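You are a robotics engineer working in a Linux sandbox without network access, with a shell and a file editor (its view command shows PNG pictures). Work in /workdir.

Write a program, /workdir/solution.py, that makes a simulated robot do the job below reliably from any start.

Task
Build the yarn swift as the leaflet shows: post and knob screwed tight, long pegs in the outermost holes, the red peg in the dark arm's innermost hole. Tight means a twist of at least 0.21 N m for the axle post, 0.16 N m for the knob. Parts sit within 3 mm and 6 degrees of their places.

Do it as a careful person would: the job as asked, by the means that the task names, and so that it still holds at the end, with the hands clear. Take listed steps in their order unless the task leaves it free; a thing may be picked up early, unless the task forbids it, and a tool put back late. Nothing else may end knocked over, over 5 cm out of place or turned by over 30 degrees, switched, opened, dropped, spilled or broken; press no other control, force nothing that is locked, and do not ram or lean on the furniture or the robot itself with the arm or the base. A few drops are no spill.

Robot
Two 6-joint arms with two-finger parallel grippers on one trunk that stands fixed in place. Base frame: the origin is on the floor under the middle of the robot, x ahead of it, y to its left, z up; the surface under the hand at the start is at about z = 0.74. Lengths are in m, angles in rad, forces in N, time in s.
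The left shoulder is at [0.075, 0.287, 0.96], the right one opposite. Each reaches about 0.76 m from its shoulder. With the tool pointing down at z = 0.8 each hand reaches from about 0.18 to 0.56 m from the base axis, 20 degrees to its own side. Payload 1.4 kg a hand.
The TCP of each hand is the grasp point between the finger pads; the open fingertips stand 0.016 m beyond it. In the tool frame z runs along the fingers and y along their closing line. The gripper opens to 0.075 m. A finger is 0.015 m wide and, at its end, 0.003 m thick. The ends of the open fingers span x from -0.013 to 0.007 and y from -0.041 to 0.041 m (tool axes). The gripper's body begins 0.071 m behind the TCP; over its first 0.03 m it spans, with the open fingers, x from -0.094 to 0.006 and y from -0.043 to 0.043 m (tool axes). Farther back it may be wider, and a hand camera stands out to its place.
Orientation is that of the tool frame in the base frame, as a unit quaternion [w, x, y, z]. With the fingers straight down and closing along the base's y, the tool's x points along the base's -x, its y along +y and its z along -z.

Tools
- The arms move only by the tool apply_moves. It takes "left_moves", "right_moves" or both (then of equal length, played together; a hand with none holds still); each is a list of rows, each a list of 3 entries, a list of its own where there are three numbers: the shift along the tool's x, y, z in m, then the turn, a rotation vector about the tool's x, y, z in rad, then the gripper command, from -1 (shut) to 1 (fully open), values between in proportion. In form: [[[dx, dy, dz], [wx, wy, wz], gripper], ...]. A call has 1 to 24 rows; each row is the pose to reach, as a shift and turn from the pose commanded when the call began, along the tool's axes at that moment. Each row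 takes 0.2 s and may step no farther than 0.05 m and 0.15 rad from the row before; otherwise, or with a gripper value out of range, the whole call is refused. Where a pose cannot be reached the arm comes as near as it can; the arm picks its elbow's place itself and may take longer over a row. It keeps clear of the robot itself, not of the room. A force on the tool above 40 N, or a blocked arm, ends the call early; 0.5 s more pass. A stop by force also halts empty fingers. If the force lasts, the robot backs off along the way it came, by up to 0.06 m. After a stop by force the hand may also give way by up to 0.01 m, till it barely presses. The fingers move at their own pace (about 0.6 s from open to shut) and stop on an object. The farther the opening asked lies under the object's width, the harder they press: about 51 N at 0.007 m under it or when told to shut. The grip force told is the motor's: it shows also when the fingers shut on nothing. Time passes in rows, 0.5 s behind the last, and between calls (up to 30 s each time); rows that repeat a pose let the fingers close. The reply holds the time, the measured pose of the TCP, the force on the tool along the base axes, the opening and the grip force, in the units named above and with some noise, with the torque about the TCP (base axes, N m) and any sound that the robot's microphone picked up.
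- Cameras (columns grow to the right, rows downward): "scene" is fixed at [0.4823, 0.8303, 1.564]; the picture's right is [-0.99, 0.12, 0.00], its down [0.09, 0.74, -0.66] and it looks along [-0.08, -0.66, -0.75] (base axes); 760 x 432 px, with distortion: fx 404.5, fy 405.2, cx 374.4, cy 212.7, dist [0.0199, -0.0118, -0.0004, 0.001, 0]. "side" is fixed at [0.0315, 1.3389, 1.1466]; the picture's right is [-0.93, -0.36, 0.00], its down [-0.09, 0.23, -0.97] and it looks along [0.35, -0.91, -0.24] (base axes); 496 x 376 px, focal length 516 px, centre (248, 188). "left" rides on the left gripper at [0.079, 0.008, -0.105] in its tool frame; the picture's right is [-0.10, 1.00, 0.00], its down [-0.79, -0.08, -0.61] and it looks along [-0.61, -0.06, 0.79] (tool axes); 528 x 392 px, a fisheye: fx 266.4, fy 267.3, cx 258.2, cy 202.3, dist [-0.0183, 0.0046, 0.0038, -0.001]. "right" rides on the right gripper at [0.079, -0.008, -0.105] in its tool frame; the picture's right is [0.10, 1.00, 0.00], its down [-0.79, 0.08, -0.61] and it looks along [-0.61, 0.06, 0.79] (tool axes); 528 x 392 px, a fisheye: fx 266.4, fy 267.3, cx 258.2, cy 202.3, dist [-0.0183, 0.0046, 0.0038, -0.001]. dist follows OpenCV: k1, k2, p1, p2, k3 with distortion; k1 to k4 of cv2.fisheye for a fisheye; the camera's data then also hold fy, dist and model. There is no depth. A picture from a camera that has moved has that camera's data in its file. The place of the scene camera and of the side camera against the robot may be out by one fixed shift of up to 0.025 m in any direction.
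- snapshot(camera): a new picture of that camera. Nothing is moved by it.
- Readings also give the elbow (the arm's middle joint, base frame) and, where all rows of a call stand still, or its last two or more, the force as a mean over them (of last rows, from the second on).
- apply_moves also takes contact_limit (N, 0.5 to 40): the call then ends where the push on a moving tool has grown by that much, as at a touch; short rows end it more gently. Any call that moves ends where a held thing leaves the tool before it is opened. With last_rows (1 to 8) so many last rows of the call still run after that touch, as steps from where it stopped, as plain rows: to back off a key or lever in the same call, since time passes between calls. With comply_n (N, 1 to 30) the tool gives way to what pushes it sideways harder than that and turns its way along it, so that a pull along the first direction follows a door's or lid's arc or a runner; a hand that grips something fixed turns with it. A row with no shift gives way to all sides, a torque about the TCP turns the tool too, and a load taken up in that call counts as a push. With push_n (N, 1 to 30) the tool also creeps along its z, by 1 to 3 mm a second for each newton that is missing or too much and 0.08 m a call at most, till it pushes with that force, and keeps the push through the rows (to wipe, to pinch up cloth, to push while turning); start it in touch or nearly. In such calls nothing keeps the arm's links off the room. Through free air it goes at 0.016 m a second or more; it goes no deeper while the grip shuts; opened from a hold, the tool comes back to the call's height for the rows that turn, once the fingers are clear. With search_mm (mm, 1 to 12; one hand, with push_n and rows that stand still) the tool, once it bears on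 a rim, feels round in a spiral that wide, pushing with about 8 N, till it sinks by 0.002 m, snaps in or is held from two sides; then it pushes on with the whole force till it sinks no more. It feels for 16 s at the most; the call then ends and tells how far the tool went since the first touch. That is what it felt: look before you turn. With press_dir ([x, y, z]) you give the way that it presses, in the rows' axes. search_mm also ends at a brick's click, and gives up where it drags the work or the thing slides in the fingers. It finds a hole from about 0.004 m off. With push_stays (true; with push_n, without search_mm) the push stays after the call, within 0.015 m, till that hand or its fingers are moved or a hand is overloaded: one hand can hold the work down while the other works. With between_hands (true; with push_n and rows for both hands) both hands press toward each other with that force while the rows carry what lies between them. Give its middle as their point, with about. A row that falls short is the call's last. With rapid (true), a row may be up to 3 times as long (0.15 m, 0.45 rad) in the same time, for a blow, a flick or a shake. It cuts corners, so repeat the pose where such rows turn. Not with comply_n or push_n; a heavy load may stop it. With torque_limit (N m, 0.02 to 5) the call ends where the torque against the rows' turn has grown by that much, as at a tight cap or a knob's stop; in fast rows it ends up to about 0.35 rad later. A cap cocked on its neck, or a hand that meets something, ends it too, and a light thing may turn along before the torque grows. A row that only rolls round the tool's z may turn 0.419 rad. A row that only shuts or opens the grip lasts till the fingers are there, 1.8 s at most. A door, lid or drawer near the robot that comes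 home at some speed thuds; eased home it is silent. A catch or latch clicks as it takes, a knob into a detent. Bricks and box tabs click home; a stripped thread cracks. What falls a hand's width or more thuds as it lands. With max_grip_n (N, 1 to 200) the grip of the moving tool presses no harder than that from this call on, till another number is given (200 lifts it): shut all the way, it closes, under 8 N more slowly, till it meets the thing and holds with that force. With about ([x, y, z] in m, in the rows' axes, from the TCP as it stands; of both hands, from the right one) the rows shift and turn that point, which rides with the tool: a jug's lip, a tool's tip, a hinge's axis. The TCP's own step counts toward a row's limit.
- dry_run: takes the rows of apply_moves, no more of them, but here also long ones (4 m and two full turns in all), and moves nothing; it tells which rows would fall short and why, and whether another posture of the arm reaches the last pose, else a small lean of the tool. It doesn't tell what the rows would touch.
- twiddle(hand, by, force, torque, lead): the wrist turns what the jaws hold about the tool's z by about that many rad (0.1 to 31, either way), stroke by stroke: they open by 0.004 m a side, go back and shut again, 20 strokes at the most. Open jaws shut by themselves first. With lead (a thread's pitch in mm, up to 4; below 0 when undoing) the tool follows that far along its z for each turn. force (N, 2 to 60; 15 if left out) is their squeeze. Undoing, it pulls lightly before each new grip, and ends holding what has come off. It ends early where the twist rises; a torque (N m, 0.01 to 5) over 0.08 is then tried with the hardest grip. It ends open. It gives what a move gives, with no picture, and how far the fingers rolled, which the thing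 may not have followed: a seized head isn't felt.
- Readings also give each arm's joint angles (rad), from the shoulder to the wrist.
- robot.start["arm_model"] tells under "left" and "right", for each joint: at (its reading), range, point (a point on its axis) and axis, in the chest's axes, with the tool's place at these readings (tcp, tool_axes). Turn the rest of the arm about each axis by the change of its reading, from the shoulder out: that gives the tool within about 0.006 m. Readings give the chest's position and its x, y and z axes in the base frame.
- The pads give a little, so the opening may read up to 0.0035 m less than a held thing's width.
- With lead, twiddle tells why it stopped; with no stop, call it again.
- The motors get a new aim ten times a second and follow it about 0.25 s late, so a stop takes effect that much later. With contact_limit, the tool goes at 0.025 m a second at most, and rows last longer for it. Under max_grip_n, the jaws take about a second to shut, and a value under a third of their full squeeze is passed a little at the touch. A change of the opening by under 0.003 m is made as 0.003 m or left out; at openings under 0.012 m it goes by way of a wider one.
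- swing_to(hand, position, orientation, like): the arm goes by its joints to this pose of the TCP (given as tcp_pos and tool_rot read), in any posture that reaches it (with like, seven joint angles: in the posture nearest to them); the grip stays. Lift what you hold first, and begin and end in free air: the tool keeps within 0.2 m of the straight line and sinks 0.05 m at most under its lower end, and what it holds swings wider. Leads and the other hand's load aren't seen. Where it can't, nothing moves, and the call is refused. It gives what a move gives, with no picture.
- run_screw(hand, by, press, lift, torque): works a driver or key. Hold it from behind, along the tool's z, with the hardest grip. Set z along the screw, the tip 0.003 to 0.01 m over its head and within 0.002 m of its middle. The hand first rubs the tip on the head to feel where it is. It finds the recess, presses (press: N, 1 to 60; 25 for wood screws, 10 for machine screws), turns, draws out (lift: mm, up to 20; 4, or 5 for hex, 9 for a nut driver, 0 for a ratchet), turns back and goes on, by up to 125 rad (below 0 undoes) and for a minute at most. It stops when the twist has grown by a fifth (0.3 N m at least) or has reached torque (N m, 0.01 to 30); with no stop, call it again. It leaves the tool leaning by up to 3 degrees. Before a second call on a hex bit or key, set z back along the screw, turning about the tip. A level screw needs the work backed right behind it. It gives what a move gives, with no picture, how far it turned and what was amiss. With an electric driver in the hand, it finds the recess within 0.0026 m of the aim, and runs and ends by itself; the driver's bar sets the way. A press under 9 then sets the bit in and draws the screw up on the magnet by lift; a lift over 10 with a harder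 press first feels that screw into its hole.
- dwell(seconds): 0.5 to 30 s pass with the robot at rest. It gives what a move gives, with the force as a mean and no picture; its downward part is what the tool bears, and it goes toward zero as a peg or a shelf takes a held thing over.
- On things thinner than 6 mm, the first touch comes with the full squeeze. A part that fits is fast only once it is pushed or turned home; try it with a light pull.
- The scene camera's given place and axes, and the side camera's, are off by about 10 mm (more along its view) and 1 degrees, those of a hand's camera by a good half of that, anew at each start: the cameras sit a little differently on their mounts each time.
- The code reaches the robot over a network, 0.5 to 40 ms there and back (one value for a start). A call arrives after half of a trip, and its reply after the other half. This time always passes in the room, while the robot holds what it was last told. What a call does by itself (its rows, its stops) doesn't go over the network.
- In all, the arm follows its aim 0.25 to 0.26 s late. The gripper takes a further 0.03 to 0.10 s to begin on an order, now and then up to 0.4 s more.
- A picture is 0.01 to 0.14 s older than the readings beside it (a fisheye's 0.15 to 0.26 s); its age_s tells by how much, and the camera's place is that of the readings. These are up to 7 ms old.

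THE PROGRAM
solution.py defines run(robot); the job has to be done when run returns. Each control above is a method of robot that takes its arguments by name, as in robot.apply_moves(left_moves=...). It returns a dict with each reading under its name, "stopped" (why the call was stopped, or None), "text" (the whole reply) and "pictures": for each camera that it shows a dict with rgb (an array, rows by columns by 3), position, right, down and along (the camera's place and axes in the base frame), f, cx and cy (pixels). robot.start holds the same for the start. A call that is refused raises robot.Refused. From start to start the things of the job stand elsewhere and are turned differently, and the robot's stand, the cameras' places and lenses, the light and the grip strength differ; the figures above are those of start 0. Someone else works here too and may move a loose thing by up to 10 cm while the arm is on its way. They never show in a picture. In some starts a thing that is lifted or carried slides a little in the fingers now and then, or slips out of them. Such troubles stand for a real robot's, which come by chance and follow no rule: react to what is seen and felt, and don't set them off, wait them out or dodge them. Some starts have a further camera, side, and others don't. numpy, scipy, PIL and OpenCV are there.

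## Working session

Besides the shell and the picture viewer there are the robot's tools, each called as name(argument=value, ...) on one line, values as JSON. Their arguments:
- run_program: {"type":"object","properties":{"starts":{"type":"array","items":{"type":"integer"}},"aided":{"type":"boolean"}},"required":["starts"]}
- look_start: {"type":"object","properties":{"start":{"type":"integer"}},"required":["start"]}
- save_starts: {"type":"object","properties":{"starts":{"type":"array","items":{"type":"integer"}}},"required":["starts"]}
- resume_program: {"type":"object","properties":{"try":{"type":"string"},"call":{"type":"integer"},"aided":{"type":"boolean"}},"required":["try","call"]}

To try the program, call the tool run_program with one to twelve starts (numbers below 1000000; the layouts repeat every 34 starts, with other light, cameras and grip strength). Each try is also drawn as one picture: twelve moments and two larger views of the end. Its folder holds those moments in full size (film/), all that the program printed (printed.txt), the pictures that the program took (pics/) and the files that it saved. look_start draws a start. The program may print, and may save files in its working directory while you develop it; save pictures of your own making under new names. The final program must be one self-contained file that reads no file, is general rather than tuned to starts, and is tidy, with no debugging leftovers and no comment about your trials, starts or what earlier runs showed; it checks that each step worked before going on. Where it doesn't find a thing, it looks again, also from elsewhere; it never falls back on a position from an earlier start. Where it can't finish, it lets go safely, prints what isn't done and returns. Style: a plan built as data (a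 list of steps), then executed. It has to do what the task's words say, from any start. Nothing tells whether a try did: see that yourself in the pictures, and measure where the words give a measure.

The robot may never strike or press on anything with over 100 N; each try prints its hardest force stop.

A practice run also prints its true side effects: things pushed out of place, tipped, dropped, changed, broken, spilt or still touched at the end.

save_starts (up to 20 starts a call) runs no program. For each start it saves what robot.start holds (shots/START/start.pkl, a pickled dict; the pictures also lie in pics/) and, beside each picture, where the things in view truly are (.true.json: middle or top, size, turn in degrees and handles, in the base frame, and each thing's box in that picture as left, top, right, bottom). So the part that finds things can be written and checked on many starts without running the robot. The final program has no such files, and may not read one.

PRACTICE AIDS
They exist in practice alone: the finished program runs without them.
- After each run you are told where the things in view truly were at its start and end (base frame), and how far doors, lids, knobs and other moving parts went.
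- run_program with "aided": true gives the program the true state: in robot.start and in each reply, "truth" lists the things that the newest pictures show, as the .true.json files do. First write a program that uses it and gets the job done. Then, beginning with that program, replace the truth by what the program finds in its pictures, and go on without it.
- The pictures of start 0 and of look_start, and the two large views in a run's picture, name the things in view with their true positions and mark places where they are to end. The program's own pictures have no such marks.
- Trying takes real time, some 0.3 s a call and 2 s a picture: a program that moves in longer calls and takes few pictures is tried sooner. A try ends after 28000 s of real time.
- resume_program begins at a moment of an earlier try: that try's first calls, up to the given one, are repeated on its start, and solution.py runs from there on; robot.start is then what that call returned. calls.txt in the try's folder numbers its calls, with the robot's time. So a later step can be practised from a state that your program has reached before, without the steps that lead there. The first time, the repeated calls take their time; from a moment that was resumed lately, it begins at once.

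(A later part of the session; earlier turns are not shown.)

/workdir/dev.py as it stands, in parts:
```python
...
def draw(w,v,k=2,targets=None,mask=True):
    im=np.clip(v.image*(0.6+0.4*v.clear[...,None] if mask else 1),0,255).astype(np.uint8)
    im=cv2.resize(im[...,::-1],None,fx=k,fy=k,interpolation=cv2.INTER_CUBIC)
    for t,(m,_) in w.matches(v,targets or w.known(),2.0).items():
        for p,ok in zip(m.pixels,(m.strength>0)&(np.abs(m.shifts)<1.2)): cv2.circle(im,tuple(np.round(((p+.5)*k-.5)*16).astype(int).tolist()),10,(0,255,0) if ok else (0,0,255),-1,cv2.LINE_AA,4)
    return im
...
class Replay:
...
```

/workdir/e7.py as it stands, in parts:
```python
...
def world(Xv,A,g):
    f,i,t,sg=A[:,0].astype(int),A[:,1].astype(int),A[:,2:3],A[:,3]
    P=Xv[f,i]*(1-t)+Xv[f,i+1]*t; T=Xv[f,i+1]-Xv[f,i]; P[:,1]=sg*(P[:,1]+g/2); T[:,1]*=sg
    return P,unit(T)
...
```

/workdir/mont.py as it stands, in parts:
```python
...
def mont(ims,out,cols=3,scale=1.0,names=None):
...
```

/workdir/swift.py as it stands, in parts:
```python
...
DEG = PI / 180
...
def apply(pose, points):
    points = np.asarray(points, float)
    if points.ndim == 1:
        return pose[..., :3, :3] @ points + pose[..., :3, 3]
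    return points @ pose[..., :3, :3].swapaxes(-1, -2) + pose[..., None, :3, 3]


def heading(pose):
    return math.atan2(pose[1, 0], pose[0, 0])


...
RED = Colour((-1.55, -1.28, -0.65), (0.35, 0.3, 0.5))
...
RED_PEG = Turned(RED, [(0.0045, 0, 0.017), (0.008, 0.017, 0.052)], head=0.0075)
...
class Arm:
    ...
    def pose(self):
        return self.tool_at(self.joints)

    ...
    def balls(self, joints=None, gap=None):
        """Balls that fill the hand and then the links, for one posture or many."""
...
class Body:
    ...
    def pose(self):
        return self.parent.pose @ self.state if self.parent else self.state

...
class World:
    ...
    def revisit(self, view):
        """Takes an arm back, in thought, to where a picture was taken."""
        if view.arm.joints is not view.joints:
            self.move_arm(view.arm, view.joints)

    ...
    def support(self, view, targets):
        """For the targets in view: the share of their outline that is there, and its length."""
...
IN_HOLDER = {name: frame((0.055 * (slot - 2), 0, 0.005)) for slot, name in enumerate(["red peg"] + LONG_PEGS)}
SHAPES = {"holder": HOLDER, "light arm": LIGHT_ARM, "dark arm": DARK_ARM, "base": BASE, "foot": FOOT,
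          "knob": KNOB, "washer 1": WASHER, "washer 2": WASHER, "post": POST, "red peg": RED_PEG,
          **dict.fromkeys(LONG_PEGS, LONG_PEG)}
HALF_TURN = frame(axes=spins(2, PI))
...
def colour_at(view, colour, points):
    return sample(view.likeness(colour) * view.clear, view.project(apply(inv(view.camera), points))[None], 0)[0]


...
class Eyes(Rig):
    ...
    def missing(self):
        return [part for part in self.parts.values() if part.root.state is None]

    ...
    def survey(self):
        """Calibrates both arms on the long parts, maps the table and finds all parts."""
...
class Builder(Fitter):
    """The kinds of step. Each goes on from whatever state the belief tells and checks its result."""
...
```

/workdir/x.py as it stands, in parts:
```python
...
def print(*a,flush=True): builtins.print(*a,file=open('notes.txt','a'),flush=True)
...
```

View /workdir/v/a.png

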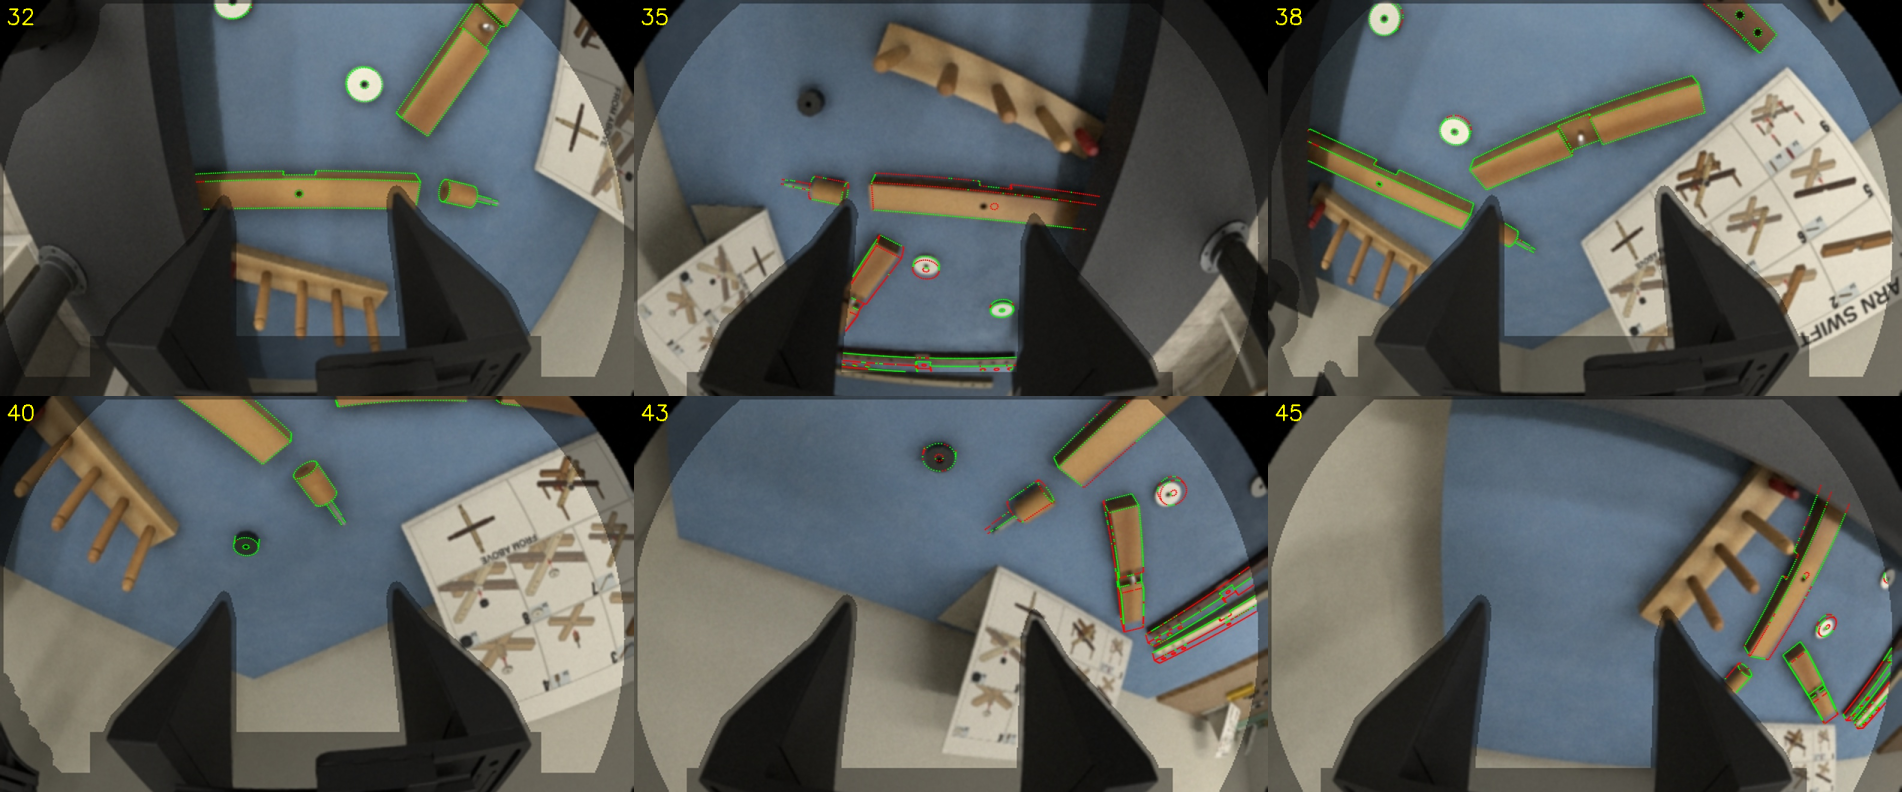

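```bash
cd /workdir && cat src/f_find.py src/d_view.py dev.py
```

```text
# ---------------------------------------------------------------- finding parts on the table

CELL = 5 * MM
GRID = np.stack(np.meshgrid(np.arange(0, 1, CELL), np.arange(-0.8, 1, CELL), [TABLE], indexing="ij"), -1)[:, :, 0]
LOOKALIKES = {BASE: [FOOT, HOLDER], FOOT: [BASE, HOLDER]}
LONG_PEGS = [f"long peg {number}" for number in (1, 2, 3, 4)]
IN_HOLDER = {name: frame((0.055 * (slot - 2), 0, 0.005)) for slot, name in enumerate(["red peg"] + LONG_PEGS)}
SHAPES = {"holder": HOLDER, "light arm": LIGHT_ARM, "dark arm": DARK_ARM, "base": BASE, "foot": FOOT,
          "knob": KNOB, "washer 1": WASHER, "washer 2": WASHER, "post": POST, "red peg": RED_PEG,
          **dict.fromkeys(LONG_PEGS, LONG_PEG)}
HALF_TURN = frame(axes=spins(2, PI))


def from_above(view, height, *images):
    """What the images show at each cell of the grid, taken at some height over the table."""
    pixels = view.project(apply(inv(view.camera), GRID + height * Z))
    return [sample(image * view.clear, pixels, 0) for image in images]


def colour_at(view, colour, points):
    return sample(view.likeness(colour) * view.clear, view.project(apply(inv(view.camera), points))[None], 0)[0]


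def coverage(view, part, colour):
    """The share of a part's spots in view that show a colour, and the share that is in view."""
    spots = apply(inv(view.camera) @ part.pose, part.shape.balls[:, :3])
    pixels, sizes = view.project(spots)[None], part.shape.balls[:, 3]
    weights = sample(view.clear, pixels, 0)[0] * (sizes == sizes.max())
    return (sample(view.likeness(colour), pixels)[0] @ weights / (weights.sum() + 0.5),
            weights.sum() / (sizes == sizes.max()).sum())


def guesses(views, shape, stance, count):
    """Poses at which a stance's footprint is filled with the shape's colour and ringed by table."""
    sums = 1e-3
    for view in views:
        layers = np.array([from_above(view, height, view.likeness(shape.colour), view.likeness(BLUE), 1)
                           for height in stance.heights])
        clear = layers[:, 2].min(0)
        sums += np.array([layers[:, 0].min(0), layers[:, 1].max(0) * clear, clear]) / norm(GRID - view.camera[:3, 3]) ** 3
    filled, free = (sums[:2] / (sums[2] + 0.1)).astype(np.float32)
    half = math.ceil(max(stance.length, stance.width) / 2 / CELL) + 4
    cells = np.stack(np.meshgrid(*[np.arange(-half, half + 1) * CELL] * 2, [0], indexing="ij"), -1)[:, :, 0]
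    solid = np.r_[0, 0, 0, (stance.length or stance.width) / 2, stance.width / 2, 1,
                  0 if stance.length else stance.width / 2]
    yaws = np.arange(0, PI, min(0.26, 0.028 / stance.length)) if stance.length else [0.0]
    scores = []
    for yaw in yaws:
        depth = distance_to(cells @ spins(2, yaw), solid) / CELL
        inside, ring = np.clip(-depth, 0, 1), np.clip(depth, 0, 1) * (depth < 2.6)
        inside, ring = inside / inside.sum(), ring / ring.sum()
        scores.append(cv2.filter2D(filled, -1, inside - ring) + cv2.filter2D(free, -1, 0.6 * ring - 1.5 * inside))
    best, found = np.max(scores, 0), []
    while len(found) < count and best.max() > 0.3:
        cell = np.unravel_index(best.argmax(), best.shape)
        yaw = yaws[np.argmax([score[cell] for score in scores])]
        found.append(frame(GRID[cell], spins(2, yaw)))
        best[distance_to((GRID - GRID[cell]) @ spins(2, yaw), solid) < 0.012] = 0
    return found


def overlap(shape, pose, other):
    """How deep a shape lies in a part; below zero if they are apart."""
    centres = apply(inv(other.pose) @ pose, shape.balls[:, :3])
    return max((shape.balls[:, 3] - distance_to(centres, solid)).max() for solid in other.shape.solids)


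def lay(world, part, stance):
    """Takes it as known that a part rests on the table in this stance."""
    footprint = part.pose @ inv(stance.pose)
    world.attach(part, None)
    world.pin(part, frame((*footprint[:2, 3], TABLE), spins(2, heading(footprint))) @ stance.pose, ON_TABLE)


def evidence(world, view, part):
    """Edges and colours that speak for a part's shape and pose, less those that are missing."""
    total = -3 * colour_at(view, BLUE, apply(part.pose, part.shape.balls[:, :3])).sum()
    for match, _ in world.matches(view, [part], 2.0).values():
        total += match.weights @ (np.minimum(1, match.strength / 2.5) * (np.abs(match.shifts) < 1.2) - 0.5)
    return total


def fill_holder(world, views):
    """Puts the pegs in the holder, the red one at the end where red is seen."""
    holder, points = world.parts["holder"], apply(IN_HOLDER["red peg"], RED_PEG.balls[2:, :3])
    red = [max(colour_at(view, RED, apply(pose, points)).mean() for view in views)
           for pose in (holder.pose, holder.pose @ HALF_TURN)]
    if red[1] > red[0]:
        holder.state = holder.state @ HALF_TURN
    for name, seat in IN_HOLDER.items():
        if world.parts[name].state is None:
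            world.put(world.parts[name], holder, seat, spread((0.3, 0.3, 0.1), (0.4, 0.4, 0)))
    return max(red) > 0.5


def hole_contrast(views, pose):
    """How much a spot on top of an arm, given by a peg's seat, differs from the wood beside it."""
    points = apply(pose, [(x, 0, 0.017) for x in (-0.013, 0, 0.013)])
    total, weights = 0, 1e-3
    for view in views:
        pixels = view.project(apply(inv(view.camera), points))[None]
        before, hole, after = sample(view.tones, pixels)[0]
        weight = sample(view.clear, pixels, 0).min() / norm(points[1] - view.camera[:3, 3]) ** 3
        total += weight * min(norm(hole - before), norm(hole - after))
        weights += weight
    return total / weights


def judge(world, views, part):
    """Tells whether the pictures bear out a part's pose, and how well."""
    shares, merit, coloured = [(0, 1e-6)], 0, 0
    for view in views:
        world.revisit(view)
        world.fit(view, [part])
        shares += world.support(view, [part]).values()
        merit += evidence(world, view, part)
        coloured = max(coloured, coverage(view, part, part.shape.colour)[0])
    share, length = np.transpose(shares)
    borne_out = share @ length > 0.58 * length.sum() and length.max() > (12 if part.shape.round else 55)
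    return borne_out and coloured > 0.45, merit


def try_guess(world, views, part, stance, footprint):
    """Fits a part on the table from a guess, and judges it."""
    others = [other for other in world.known() if other.root is not part]
    world.revisit(views[0])
    camera = views[0].arm.camera
    world.put(part, camera, inv(camera.pose) @ footprint @ stance.pose, spread(9, 8))
    lay(world, part, stance)
    for view in views:
        world.revisit(view)
        world.fit(view, [part])
    filled = part.name != "holder" or world.parts["red peg"].state is not None or fill_holder(world, views)
    fits, merit = judge(world, views, part)
    if any(overlap(part.shape, part.pose, other) > 3 * MM for other in others):
        return False, -np.inf
    return filled and fits, merit


def find_in_seat(world, views, part, parent, local, heights):
    """Looks for a part in a seat or caught at some height over it."""
    before, results = world.remember(), []
    nearest = sorted(views, key=lambda view: view.distance(apply(parent.pose @ local, part.shape.balls[:, :3])))[:3]
    for height in heights:
        world.put(part, parent, shifted(local, height * Z), spread((0.7, 0.7, 1.5), (1.5, 1.5, 3)))
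        fits, merit = judge(world, nearest, part)
        results.append((merit, fits, world.remember()))
        world.recall(before)
    _, fits, memory = max(results, key=by_score)
    if fits:
        world.recall(memory)
    return fits


def find_in_stance(world, room, views, part, stance):
    """The merit of the first guess that is borne out, and the belief that goes with it."""
    shape, before = part.shape, world.remember()
    for footprint in guesses(views, shape, stance, 6):
        middle = apply(footprint, np.mean(stance.heights) * Z)
        taken = any(distance_to(apply(inv(other.pose), middle), other.shape.bounds) < 0 for other in world.known())
        if taken or not room.may_be_table(middle):
            continue
        if footprint[:3, 0] @ part.last_seen[:3, 0] < 0:
            footprint = footprint @ HALF_TURN
        spots = apply(footprint @ stance.pose, shape.balls[:, :3])
        nearest = sorted(views, key=lambda view: view.distance(spots))[:3]
        rivals = [(shape, footprint)] + [(other, footprint) for other in LOOKALIKES.get(shape, [])]
        if shape.round and stance.length:
            rivals.append((shape, footprint @ HALF_TURN))
        results = []
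        for part.shape, guess in rivals:
            fits, merit = try_guess(world, nearest, part, stance, guess)
            results.append((merit, fits and part.shape is shape, world.remember()))
            world.recall(before)
        part.shape = shape
        merit, fits, memory = max(results, key=by_score)
        if fits:
            return merit, memory
    return None


def find(world, room, views, part):
    """Looks anywhere on the table for a part whose place isn't known."""
    found = [result for stance in part.shape.stances if (result := find_in_stance(world, room, views, part, stance))]
    if found:
        world.recall(max(found, key=by_score)[1])
    return bool(found)


# ---------------------------------------------------------------- pictures

Match = namedtuple("Match", "colour pixels normals flows rows reach shifts strength weights outline")


def sample(image, pixels, beyond=None):
    pixels = pixels.astype(np.float32)
    border = cv2.BORDER_REPLICATE if beyond is None else cv2.BORDER_CONSTANT
    return cv2.remap(image, pixels[..., 0], pixels[..., 1], cv2.INTER_LINEAR,
                     borderMode=border, borderValue=beyond or 0)


def tones_of(image):
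    red, green, blue = np.log(image + 6.0).transpose(2, 0, 1)
    return np.dstack([blue - red, green - red, (red + green + blue) / 3]).astype(np.float32)


def table_tone(picture):
    tones = tones_of(cv2.blur(picture["rgb"], (5, 5))).reshape(-1, 3)
    tones = tones[tones[:, 2] > 3.6]
    return np.median(tones[tones[:, 0] > np.percentile(tones[:, 0], 97) - 0.15], 0)


class Fingers:
    """The fingers' outline, which tells how the camera sits on the hand."""
    colour = Colour((-0.39, -0.19, -0.85), (0.16, 0.1, 0.45))

    def __init__(self, side, gap):
        self.signs = (-side, side)
        self.outlines = [(outline + gap / 2 * Y) * [1, sign, 1]
                         for outline, sign in zip(FINGER_OUTLINES, self.signs)]

    def seen_from(self, eye):
        found = []
        for outline, sign in zip(self.outlines, self.signs):
            for start, end in zip(outline[:5], outline[1:6]):
                points = strung(start, end, EDGE_SPACING)[1:-1]
                points = points[points[:, 2] > -0.045]
                ways = unit(end - start) + 0 * points
                found.append((points, ways, sign * np.cross(eye - points, ways),
                              np.ones(len(points), bool)))
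        return [np.concatenate(column) for column in zip(*found)]


class View:
    """A picture from the fisheye on a hand, with the robot's own body masked out."""

    def __init__(self, picture, arm, other_arm):
        self.arm, self.joints, self.camera = arm, arm.joints, arm.camera.pose
        self.image = cv2.GaussianBlur(picture["rgb"].astype(np.float32), (0, 0), 0.6)
        self.tones = tones_of(self.image) - arm.table_tone
        self.focal = np.array([picture["f"], picture["fy"]])
        self.centre = np.array([picture["cx"], picture["cy"]])
        self.lens = np.r_[np.asarray(picture["dist"])[3::-1], 1]
        self.fingers = Fingers(arm.side, arm.gap)
        self.robot_balls = np.r_[other_arm.balls(), arm.balls()[-4:]]
        self.maps = {}
        self.mask_robot()

    def project(self, points):
        """Pixels of points given in the camera's frame."""
        radius = norm(points[..., :2]) + 1e-12
        angle = np.minimum(np.arctan2(radius, points[..., 2]), 1.5)
        scale = angle * np.polyval(self.lens, angle ** 2) / radius
        return points[..., :2] * scale[..., None] * self.focal + self.centre

    def mask_robot(self):
        height, width = self.image.shape[:2]
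        clear = np.zeros((height, width), np.uint8)
        cv2.circle(clear, self.centre.astype(int).tolist(), 262, 1, -1)
        clear[:3] = clear[:, :3] = clear[:, -3:] = clear[-3:] = 0
        from_tool = inv(self.arm.camera.local)
        feet = []
        for outline in self.fingers.outlines:
            points = np.concatenate([np.linspace(a, b, 6) for a, b in zip(outline, outline[1:])])
            pixels = self.project(apply(from_tool, points)).round().astype(np.int32)
            cv2.fillPoly(clear, [pixels], 0)
            cv2.polylines(clear, [pixels], True, 0, 7)
            feet.append(pixels[[0, -1]])
        (left, top), right = np.min(feet, (0, 1)), np.max(feet, (0, 1))[0]
        clear[top - 4:, left - 12:right + 12] = 0
        clear[top + 30:] = 0
        centres = apply(inv(self.arm.camera.pose), self.robot_balls[:, :3])
        sizes = self.focal[0] * 1.3 * (self.robot_balls[:, 3] + 0.006) / norm(centres)
        for pixel, size in zip(self.project(centres), sizes):
            cv2.circle(clear, pixel.astype(int).tolist(), int(size), 0, -1)
        self.clear = clear.astype(np.float32)

    def distance(self, points):
        """How far off the points are, counted the farther the more of them are masked."""
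        local = apply(inv(self.camera), points)
        return norm(local).mean() / (0.01 + sample(self.clear, self.project(local)[None], 0).mean())

    def likeness(self, colour):
        if colour not in self.maps:
            away = (self.tones - np.float32(colour.mean)) / np.float32(colour.spread)
            self.maps[colour] = 1 / (1 + ((away ** 2).sum(2) / 4) ** 3)
        return self.maps[colour]

    def match(self, shape, pose, screens, spread, limit):
        """Looks for a shape's edges across their expected places.

        spread is the covariance of the pose against the camera and limit the widest search in
        pixels. The rows of the result tell how far each edge shifts for a twist of the shape.
        """
        camera = self.arm.camera.pose
        to_camera = inv(camera) @ pose
        points, ways, sides, outline = shape.seen_from(inv(to_camera)[:3, 3])
        pixels = self.project(apply(to_camera, points))
        kept = sample(self.clear, pixels[None], 0)[0] > (-1 if shape is self.fingers else 0.9)
        for solids, to_screen in screens:
            if kept.any():
                kept[kept] = ~hidden_by(solids, apply(to_screen, camera[:3, 3]),
                                        apply(to_screen @ pose, points[kept]))
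        if kept.sum() < 6:
            return None
        points, ways, sides, outline, pixels = (
            column[kept] for column in (points, ways, sides, outline, pixels))
        slopes = (self.project(apply(to_camera, points)[:, None] + 1e-5 * camera[:3, :3])
                  - pixels[:, None]) / 1e-5
        tangents, outs = (np.einsum("ij,ijk->ik", v @ pose[:3, :3].T, slopes) for v in (ways, sides))
        normals = unit(tangents[:, ::-1] * [-1, 1])
        normals *= np.where((normals * outs).sum(1) < 0, -1, 1)[:, None]
        flows = np.concatenate([slopes, np.cross((points @ pose[:3, :3].T)[..., None], slopes, axis=1)], 1)
        rows = np.einsum("ijk,ik->ij", flows, normals)
        reach = np.minimum(limit, 1.7 + 3 * np.sqrt(np.abs((rows @ spread * rows).sum(1))))
        shifts, strength = self.edges_near(pixels, normals, reach, outline, shape.colour)
        weights = np.minimum(1, norm(tangents) * EDGE_SPACING / 3) * (outline | (reach < 4.5))
        return Match(shape.colour, pixels, normals, flows, rows, reach, shifts, strength, weights, outline)

    def inside(self, colour):
        return 0.65 * self.likeness(colour) + 0.35 * (1 - self.likeness(BLUE))

    def contrast(self, match, twists, blur):
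        """For each twist, how well the outline would part the shape's colour from the rest."""
        chosen = np.flatnonzero(match.outline)[::2]
        if not len(chosen):
            return 0
        pixels = match.pixels[chosen] + np.tensordot(twists, match.flows[chosen], (1, 1))
        inside = cv2.GaussianBlur(self.inside(match.colour), (0, 0), blur)
        step = blur * match.normals[chosen]
        return 2 * (sample(inside, pixels - step) - sample(inside, pixels + step)) @ match.weights[chosen]

    def edges_near(self, pixels, normals, reach, outline, colour):
        """Signed distances along the normals to the best edge, and its strength (0: none)."""
        half = math.ceil(2 * reach.max()) + 4
        places = np.arange(-half, half + 1) / 2
        across = pixels[:, None] + places[:, None] * normals[:, None]
        profile = sample(self.image, across)
        slope = norm(profile[:, 4:-2] - profile[:, 2:-4]) / (3 + 0.025 * norm(profile).mean(1))[:, None]
        inside = sample(self.inside(colour), across)
        leaves = 0.1 + np.maximum(0, inside[:, :-8] - inside[:, 8:])
        places, middle = places[4:-4], slope[:, 1:-1]
        peaks = (middle >= slope[:, :-2]) & (middle >= slope[:, 2:]) & (middle > 1)
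        peaks &= np.abs(places) <= reach[:, None]
        score = peaks * np.sqrt(middle) * np.exp(-0.6 * (places / reach[:, None]) ** 2)
        best = (score * np.where(outline[:, None], leaves, 1)).argmax(1)
        before, at, after = (slope[np.arange(len(best)), best + i] for i in range(3))
        fine = np.clip((before - after) / np.minimum(before - 2 * at + after, -1e-6), -1, 1)
        return places[best] + fine / 4, at * peaks.any(1)
import sys; sys.path.insert(0,'/workdir')
import swift as S
from swift import *
import json,glob,pickle,time
from mont import mont
np.set_printoptions(precision=3,suppress=True,linewidth=220)
def things(s):
    th={}
    for f in glob.glob(f'/workdir/shots/{s%34}/pics/*.true.json'):
        for t in json.load(open(f))['things']: th[(t['name'],tuple(t['centre']))]=t
    return list(th.values())
NAMES={'swift base':'base','cross foot':'foot','dark arm':'dark arm','light arm':'light arm','peg holder':'holder','knob':'knob','axle post':'post','short peg':'red peg'}
def truthposes(th):
    out={}; k={'glide washer':0,'long peg':0}
    for t in sorted(th,key=lambda t:t['centre'][0]):
        n=t['name']; c=t['centre']; y=np.radians(t['yaw'])
        if n in k: k[n]+=1; name=n.replace('glide ','')+f' {k[n]}'
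        elif n in NAMES: name=NAMES[n]
        else: continue
        if n=='axle post' and t['tilt']>45: T=frame(c,rot(Z*y)@LYING)@frame((0,0,-.047))
        else: T=frame((c[0],c[1],t['foot_top_z'][0]),rot(Z*(y+(PI/2 if n=='peg holder' else 0))))
        out[name]=T
    return out
def shots(run):
    L=pickle.load(open(run+'/log.pkl','rb')); out=[]; last=None
    for l in L:
        if 'left_tcp_pos' in l[2]: last=l[2]
        if l[0]=='snapshot': out.append((l[1]['camera'],last,l[2]['pic']))
    return out
def q6(r,h): return np.delete(r[h+'_joint angles'],2)
def draw(w,v,k=2,targets=None,mask=True):
    im=np.clip(v.image*(0.6+0.4*v.clear[...,None] if mask else 1),0,255).astype(np.uint8)
    im=cv2.resize(im[...,::-1],None,fx=k,fy=k,interpolation=cv2.INTER_CUBIC)
    for t,(m,_) in w.matches(v,targets or w.known(),2.0).items():
        for p,ok in zip(m.pixels,(m.strength>0)&(np.abs(m.shifts)<1.2)): cv2.circle(im,tuple(np.round(((p+.5)*k-.5)*16).astype(int).tolist()),10,(0,255,0) if ok else (0,0,255),-1,cv2.LINE_AA,4)
    return im
class Log:
    """robot proxy that records calls"""
    def __init__(s,robot):
        s.r=robot; s.Refused=robot.Refused; s.start=robot.start; s.log=[('start',{},{k:v for k,v in robot.start.items() if k!='pictures'})]; s.n=0
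        s.log[0][2]['pictures']={k:s.pack(v) for k,v in robot.start.get('pictures',{}).items() if k in SIDES}
    def pack(s,p): return dict(p,rgb=cv2.imencode('.png',p['rgb'])[1])
    def __getattr__(s,name):
        f=getattr(s.r,name)
        def g(**k):
            s.n+=1
            try: r=f(**k)
            except s.Refused as e: s.log.append((name,k,{'refused':str(e)})); raise
            e=dict(r); e['pictures']={c:s.pack(p) for c,p in (r.get('pictures') or {}).items()}; s.log.append((name,k,e)); return r
        return g
    def save(s): pickle.dump(s.log,open('log.pkl','wb'))
def unpack(e):
    e=dict(e); e['pictures']={c:dict(p,rgb=cv2.imdecode(p['rgb'],1)) for c,p in e.get('pictures',{}).items()}; return e
class Replay:
    class Refused(Exception): pass
    def __init__(s,run): s.log=pickle.load(open(run+'/log.pkl','rb')); s.start=unpack(s.log[0][2]); s.n=0
    def __getattr__(s,name):
        def g(**k):
            s.n+=1; n,kk,e=s.log[s.n]; assert n==name,(s.n,n,name)
            if 'refused' in e: raise s.Refused(e['refused'])
            return unpack(e)
        return g
def mmdeg(t): return np.round(t*([1000]*3+[57.3]*3),1)

class _P(pickle.Pickler):
    def persistent_id(s,o):
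        if isinstance(o,Shape): return next(k for k,v in SHAPES.items() if v is o)
        if isinstance(o,(Log,Replay)): return 'robot'
class _U(pickle.Unpickler):
    def persistent_load(s,k): return s.robot if k=='robot' else SHAPES[k]
def save(job,f): _P(open(f,'wb')).dump(job.__dict__)
def load(cls,f,robot=None):
    u=_U(open(f,'rb')); u.robot=robot; job=cls.__new__(cls); job.__dict__.update(u.load()); return job
Body.in_doubt=False; Body.grasp=None
```

```bash
cd /workdir && cat src/e_world.py && cat > t12.py <<'EOF'
from dev import *
import swift
run=sys.argv[1]; who=sys.argv[2]
R=Replay('runs/'+run); j=Builder(R)
og=swift.try_guess; ofh=swift.fill_holder; oj=swift.judge
def tg(world,views,part,stance,fp):
    r=og(world,views,part,stance,fp)
    if part.name==who: print(R.n,len(views),'try',[k for k,v in SHAPES.items() if v is part.shape][0],fp[:2,3],round(heading(fp)/DEG),'->',part.pose[:2,3],round(heading(part.pose)/DEG),r,[np.round(world.support(v,[part]).get(part,(0,0)),2).tolist() for v in views])
    return r
def fh(world,views):
    r=ofh(world,views); holder=world.parts['holder']; points=apply(IN_HOLDER["red peg"], RED_PEG.balls[2:, :3])
    print('   red',[[round(float(colour_at(view, RED, apply(pose, points)).mean()),2) for view in views] for pose in (holder.pose, holder.pose @ HALF_TURN)]); return r
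swift.try_guess=tg; swift.fill_holder=fh
views=[]; op=j.picture
def pic(a): v=op(a); views.append(v); return v
j.picture=pic
j.survey()
ims=[]
for v in views: j.world.revisit(v); ims.append(draw(j.world,v,1))
mont(ims,'v/a.png',4,.95)
print([p.name for p in j.missing()])
EOF
export OMP_NUM_THREADS=1; python3 t12.py 032_start43 holder
```

```text
# ---------------------------------------------------------------- what is believed to be where

def spread(shift, turn):
    """Six standard deviations from those of the shift in mm and the turn in degrees."""
    return np.r_[np.broadcast_to(shift, 3) * MM, np.broadcast_to(turn, 3) * DEG]


ANYWHERE = spread(30, 20)
ON_TABLE = spread((np.inf, np.inf, 0.1), (0.05, 0.05, np.inf))
# What all edges of a part in one picture may be off by together.
PICTURE_BIAS = np.diag(spread(0.15, 0.06) ** 2)


class Arm:
    """An arm's readings, and the errors that lie between them and its true pose."""
    # Rows: stand (shift, turn); then by joint: zero, give under torque, backlash, passing slack.
    USUAL = np.array([spread(0, (0, -0.75, 0)), np.zeros(6), DEG * np.array([0, 0.06, 0.05, 0.4, 0.7, 0]),
                      DEG * np.array([-0.11, -0.03, -0.03, 0, 0, 0]), np.zeros(6)])
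    DOUBT = np.array([spread(10, 0.35), spread(6, 2.8), DEG * np.array([0, 0.03, 0.04, 0.3, 0.4, 0]),
                      spread(0.8, 0.04), spread(1.2, 0.13)])

    def __init__(self, name):
        self.name, self.side = name, SIDES[name]
        self.parent, self.state = None, self.USUAL
        self.joints, self.drift = None, np.zeros(6)
        self.gap, self.table_tone, self.camera = FULL_GAP, None, None

    def correct(self, step):
        self.state = self.state + step.reshape(5, 6)

    def stand(self):
        pivot = frame((0.06, 0.3 * self.side, 0.9))
        return nudge(pivot, self.state[0]) @ inv(pivot)

    def true_joints(self, joints):
        _, zero, give, backlash, slack = self.state
        return joints + zero + give * gravity_torques(self.side, joints) + backlash * self.drift + slack

    def tool_at(self, joints):
        return self.stand() @ forward(self.side, self.true_joints(joints))[0]

    def joints_for(self, tools):
        """Joint readings that put the true tool at these frames, and the stretch it takes."""
        joints, stretch = backward(self.side, inv(self.stand()) @ tools)
        return 2 * joints - self.true_joints(joints), stretch

    def bearing_down(self, tools, force):
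        """The poses to aim at so that the soft joints press straight down at these frames."""
        joints = self.joints_for(tools)[0]
        frames, points, ways = forward(self.side, joints)
        torques = (ways * np.cross(frames[..., None, :3, 3] - points, -force * Z)).sum(-1)
        return self.tool_at(joints + torques / JOINT_STIFFNESS)

    @property
    def pose(self):
        return self.tool_at(self.joints)

    def jacobian(self, size):
        by_joint = joint_jacobian(self.side, self.true_joints(self.joints))
        matrix = np.zeros((6, size))
        matrix[:, self.span] = np.hstack([
            carry((0.06, 0.3 * self.side, 0.9), self.pose[:3, 3]), by_joint,
            by_joint * gravity_torques(self.side, self.joints), by_joint * self.drift, by_joint])
        return matrix

    def balls(self, joints=None, gap=None):
        """Balls that fill the hand and then the links, for one posture or many."""
        joints = self.joints if joints is None else joints
        tools, points, _ = forward(self.side, self.true_joints(joints))
        hand = hand_balls(self.gap if gap is None else gap)
        centres = np.concatenate([apply(tools, hand[:, :3]), along_links(points, LINK_BALLS)], -2)
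        radii = np.r_[hand[:, 3], [radius for _, _, radius in LINK_BALLS]]
        return np.concatenate([apply(self.stand(), centres), 0 * centres[..., :1] + radii[:, None]], -1)


class Body:
    """A part or a camera. Its state is its pose in its parent: an arm, a part or the room."""

    def __init__(self, name, shape=None, parent=None, local=None):
        self.name, self.shape, self.parent, self.state = name, shape, parent, local
        self.last_seen, self.grasp, self.in_doubt = frame((0.45, 0, TABLE)), None, False

    @property
    def local(self):
        return self.state

    @property
    def pose(self):
        return self.parent.pose @ self.state if self.parent else self.state

    @property
    def root(self):
        return self.parent.root if isinstance(self.parent, Body) and self.parent.shape else self

    @property
    def mover(self):
        """The part with which this one moves: its root, or the dark arm that turns on the post."""
        return self if self.root is self or self.shape is DARK_ARM else self.parent.mover

    def rides_on(self, other):
        return self is other or self.root is not self and self.parent.rides_on(other)

    def correct(self, step):
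        if self.state is not None:
            self.state = nudge(self.state, step)

    def jacobian(self, size):
        matrix = np.zeros((6, size))
        matrix[:, self.span] = np.eye(6)
        if self.parent is None:
            return matrix
        outer = self.parent.pose
        return both(outer) @ matrix + carry(outer[:3, 3], apply(outer, self.state[:3, 3])) @ self.parent.jacobian(size)


class World:
    """A Kalman filter over both arms, their cameras and all parts."""

    def __init__(self, shapes):
        self.arms = {name: Arm(name) for name in SIDES}
        self.parts = {name: Body(name, shape) for name, shape in shapes.items()}
        self.members, self.cov, self.random = [], np.zeros((0, 0)), np.random.default_rng(0)
        for arm in self.arms.values():
            arm.camera = Body("camera", parent=arm, local=MOUNTS[arm.side])
            self.enrol(arm, Arm.DOUBT.ravel())
            self.enrol(arm.camera, spread((4, 4, 5.5), 0.4))
        for part in self.parts.values():
            self.enrol(part, ANYWHERE)

    def enrol(self, member, doubt):
        member.span = slice(len(self.cov), len(self.cov) + len(doubt))
        self.members.append(member)
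        self.cov = linalg.block_diag(self.cov, np.diag(doubt ** 2))

    def known(self):
        return [part for part in self.parts.values() if part.root.state is not None]

    def other(self, arm):
        return next(other for other in self.arms.values() if other is not arm)

    def held_by(self, arm):
        return next((part for part in self.parts.values() if part.parent is arm), None)

    def remember(self):
        return self.cov.copy(), [(member.parent, member.state) for member in self.members]

    def recall(self, memory):
        self.cov = memory[0].copy()
        for member, (parent, state) in zip(self.members, memory[1]):
            member.parent, member.state = parent, state

    @contextmanager
    def supposing(self, part, local):
        """For planning: the belief with a part at another pose in its parent."""
        state, part.state = part.state, local
        yield
        part.state = state

    def correct(self, step):
        for member in self.members:
            member.correct(step[member.span])

    def move_arm(self, arm, joints):
        """Takes new joint readings; the slack seen at the old ones fades with the way gone."""
        change = joints - (joints if arm.joints is None else arm.joints)
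        arm.joints, arm.drift = joints, np.clip(arm.drift + change / 0.003, -1, 1)
        kept = np.exp(-np.abs(change) / 0.15 - norm(change) / 1.5 - 0.01)
        slack = np.arange(arm.span.stop - 6, arm.span.stop)
        arm.state = arm.state * np.r_[np.ones((4, 6)), [kept]]
        self.cov[slack] *= kept[:, None]
        self.cov[:, slack] *= kept
        self.cov[slack, slack] += Arm.DOUBT[4] ** 2 * (1 - kept ** 2)

    def revisit(self, view):
        """Takes an arm back, in thought, to where a picture was taken."""
        if view.arm.joints is not view.joints:
            self.move_arm(view.arm, view.joints)

    def forget(self, part):
        if part.root.state is not None:
            part.last_seen = part.pose
        part.parent = part.state = None

    def put(self, part, parent, local, doubt):
        """Forgets what was known of a part and starts from a new guess."""
        part.parent, part.state = parent, local
        self.cov[part.span] = self.cov[:, part.span] = 0
        self.loosen(part, doubt)

    def loosen(self, part, doubt):
        self.cov[part.span, part.span] += np.diag(doubt ** 2)

    def attach(self, part, parent):
        """Lets a part ride on another parent from where it is now."""
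        size, pose = len(self.cov), part.pose
        change, rows = np.eye(size), part.jacobian(size)
        if parent is not None:
            rows = both(parent.pose).T @ (rows - carry(parent.pose[:3, 3], pose[:3, 3]) @ parent.jacobian(size))
            pose = inv(parent.pose) @ pose
        change[part.span] = rows
        part.parent, part.state, self.cov = parent, pose, change @ self.cov @ change.T

    def pin(self, part, local, doubt):
        """Takes it as measured that a part has this pose in its parent, where doubt is finite."""
        used = np.isfinite(doubt)
        index = np.arange(part.span.start, part.span.stop)[used]
        gain = self.cov[:, index] @ np.linalg.inv(self.cov[np.ix_(index, index)] + np.diag(doubt[used] ** 2))
        self.correct(gain @ offset(part.local, local)[used])
        self.cov = self.cov - gain @ self.cov[index]

    def against(self, part, other):
        """Jacobian of a part's twist against another member, in the room's axes."""
        size = len(self.cov)
        return part.jacobian(size) - carry(other.pose[:3, 3], part.pose[:3, 3]) @ other.jacobian(size)

    def matches(self, view, targets, limit):
        screens = [([SHELF], frame())] + [(part.shape.solids, inv(part.pose)) for part in self.known()]
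        found = {}
        for target in targets:
            link = self.against(target, view.arm.camera)
            shape, hiding = (view.fingers, []) if target is view.arm else (target.shape, screens)
            match = view.match(shape, target.pose, hiding, link @ self.cov @ link.T, limit)
            if match:
                found[target] = match, link
        return found

    def rough_fit(self, view, found):
        """Searches at random for the best step in those ways in which the doubt spans pixels."""
        links = np.vstack([link for _, link in found.values()])
        values, vectors = np.linalg.eigh(links @ self.cov @ links.T)
        steps = self.cov @ links.T @ vectors[:, values > 1e-10] / np.sqrt(values[values > 1e-10])
        effects = [match.rows @ link @ steps / math.sqrt(len(match.rows)) for match, link in found.values()]
        _, sizes, ways = np.linalg.svd(np.vstack(effects), full_matrices=False)
        steps = steps @ ways[sizes > min(1.0, sizes[0] / 2)][:10].T
        mean, scatter = np.zeros(steps.shape[1]), 1.5 * np.eye(steps.shape[1])
        for blur in (6, 4, 3, 2):
            draws = self.random.multivariate_normal(mean, scatter, 1200)
            scores = sum(view.contrast(match, draws @ (link @ steps).T, blur) for match, link in found.values())
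            best = draws[np.argsort(0.25 * (draws ** 2).sum(1) - scores)[:25]]
            mean, scatter = best[:10].mean(0), np.cov(best.T) + 0.02 * scatter
        return steps @ mean

    def fit(self, view, targets):
        """Corrects the belief by the targets' edges, searching ever closer to them."""
        total, limit, final = np.zeros(len(self.cov)), 7.0, None
        found = self.matches(view, targets, 10.0)
        if any(np.median(match.reach) > 7 for match, _ in found.values()):
            total = self.rough_fit(view, found)
            self.correct(total)
        while found := self.matches(view, targets, limit):
            links = np.vstack([link for _, link in found.values()])
            shared, start = self.cov @ links.T, total
            for _ in range(3):
                terms = [self.weigh(match, link @ (total - start)) for match, link in found.values()]
                weight = linalg.block_diag(*[term[0] for term in terms])
                blend = np.linalg.inv(np.eye(len(links)) + weight @ links @ shared)
                total = shared @ blend @ (np.concatenate([term[1] for term in terms]) + weight @ links @ total)
            self.correct(total - start)
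            final = shared @ blend @ weight @ shared.T
            if limit <= 2:
                break
            limit = max(2.0, 0.7 * max(match.reach.max() for match, _ in found.values()))
        if final is not None:
            self.cov = self.cov - (final + final.T) / 2
        view.camera = view.arm.camera.pose

    @staticmethod
    def weigh(match, twist):
        """Information in a match about the twist, and its pull, with outliers toned down."""
        misses = match.shifts - match.rows @ twist
        scale = np.maximum(0.8, match.reach / 2.5)
        weights = match.weights * (match.strength > 0) / (1 + (misses / scale) ** 2) ** 2 / scale ** 2
        information = match.rows.T @ (match.rows * weights[:, None])
        soften = np.linalg.inv(np.eye(6) + information @ PICTURE_BIAS)
        return soften @ information, soften @ match.rows.T @ (weights * misses)

    def support(self, view, targets):
        """For the targets in view: the share of their outline that is there, and its length."""
        shares = {}
        for target, (match, _) in self.matches(view, targets, 2.0).items():
            hit = (match.strength > 0) & (np.abs(match.shifts) < 1.2)
            ways = unit(match.rows[:, :3]) * np.sqrt(match.weights * match.outline)[:, None]
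            weakest = linalg.eigvalsh(ways[hit].T @ ways[hit] + 1.5 * np.eye(3), ways.T @ ways + 1.5 * np.eye(3))[0]
            length = (ways ** 2).sum()
            shares[target] = min((ways[hit] ** 2).sum() / (length + 1e-9), 1.3 * weakest), length
        return shares
   red [[0.05], [0.02]]
4 1 try holder [0.28  0.065] -2 -> [0.278 0.027] -4 (np.False_, np.float64(-10.087953927864804)) [[0.61, 92.54]]
   red [[0.14], [0.08]]
4 1 try holder [ 0.26  -0.075] -26 -> [ 0.244 -0.105] -23 (np.False_, np.float64(46.81532770852783)) [[0.98, 71.08]]
   red [[0.04], [0.03]]
4 1 try holder [0.505 0.29 ] 53 -> [0.572 0.239] -125 (np.False_, np.float64(39.84103251265544)) [[0.41, 87.36]]
   red [[0.0], [0.0]]
4 1 try holder [0.41 0.62] 0 -> [0.432 0.637] 179 (np.False_, np.float64(-19.134517768205914)) [[0.44, 88.16]]
   red [[0.02], [0.0]]
4 1 try holder [0.43 0.06] 0 -> [0.41  0.027] 2 (np.False_, np.float64(-35.90029568956764)) [[0.27, 66.09]]
   red [[0.0], [0.0]]
4 1 try holder [0.31  0.485] 6 -> [0.298 0.49 ] 4 (np.False_, np.float64(-65.13934274269099)) [[0.51, 116.06]]
   red [[0.08], [0.0]]
6 1 try holder [ 0.27  -0.115] -20 -> [ 0.268 -0.113] 159 (np.False_, np.float64(53.68717705508435)) [[1.0, 80.17]]
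   red [[0.01], [0.0]]
6 1 try holder [ 0.41  -0.165] -20 -> [ 0.406 -0.166] -21 (np.False_, np.float64(9.604132310428554)) [[0.68, 49.98]]
   red [[0.0], [0.0]]
11 1 try holder [0.64 0.37] 89 -> [0.643 0.366] 89 (np.False_, np.float64(-2.6761119317003126)) [[0.67, 111.8]]
   red [[0.0], [0.0]]
13 1 try holder [0.64 0.36] 89 -> [0.642 0.358] 89 (np.False_, np.float64(-5.139071690597618)) [[0.62, 103.19]]
   red [[0.03], [0.0]]
15 1 try holder [0.43  0.475] 6 -> [0.426 0.484] -175 (np.False_, np.float64(-43.11854851378902)) [[0.24, 109.84]]
   red [[0.0], [0.0]]
15 1 try holder [0.28 0.46] 6 -> [0.278 0.472] -174 (np.False_, np.float64(-69.41970725134739)) [[0.24, 133.19]]
   red [[0.0], [0.0]]
15 1 try holder [0.195 0.695] -85 -> [0.199 0.699] -88 (False, -inf) [[0.25, 57.63]]
   red [[0.0], [0.0]]
18 1 try holder [0.64  0.365] 89 -> [0.641 0.358] 89 (np.False_, np.float64(-5.33613485439733)) [[0.65, 98.08]]
   red [[0.02], [0.0]]
21 1 try holder [ 0.465 -0.125] 12 -> [ 0.472 -0.115] 14 (False, -inf) [[0.26, 32.42]]
   red [[0.01], [0.0]]
25 1 try holder [0.61  0.955] 0 -> [0.608 0.951] -5 (np.False_, np.float64(11.502298132776902)) [[0.58, 37.11]]
   red [[0.05, 0.03, 0.0], [0.02, 0.01, 0.0]]
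30 3 try holder [0.29 0.03] 0 -> [0.287 0.026] -2 (np.False_, np.float64(83.63780448339644)) [[0.17, 96.82], [0.62, 96.82], [0.53, 106.57]]
   red [[0.04, 0.03, 0.0], [0.02, 0.0, 0.04]]
30 3 try holder [0.495 0.265] 59 -> [0.496 0.256] -121 (np.False_, np.float64(53.067324009952976)) [[0.09, 86.49], [0.66, 86.49], [0.31, 57.39]]
   red [[0.45, 0.02, 0.0], [0.06, 0.07, 0.03]]
30 3 try holder [ 0.275 -0.11 ] -20 -> [ 0.274 -0.104] -21 (np.False_, np.float64(-10.265847790269547)) [[0.13, 113.49], [0.56, 113.49], [0.07, 78.41]]
   red [[0.02, 0.04, 0.0], [0.0, 0.0, 0.01]]
30 3 try holder [0.435 0.47 ] 6 -> [0.433 0.48 ] -175 (np.False_, np.float64(-122.01875478510495)) [[0.04, 72.81], [0.49, 72.81], [0.35, 64.93]]
   red [[0.04, 0.01, 0.01], [0.0, 0.0, 0.0]]
30 3 try holder [0.14  0.035] 0 -> [0.138 0.031] 178 (np.False_, np.float64(-4.929153667348682)) [[0.0, 48.78], [0.15, 54.65], [0.29, 48.78]]
['holder', 'knob', 'red peg', 'long peg 1', 'long peg 2', 'long peg 3', 'long peg 4']
```

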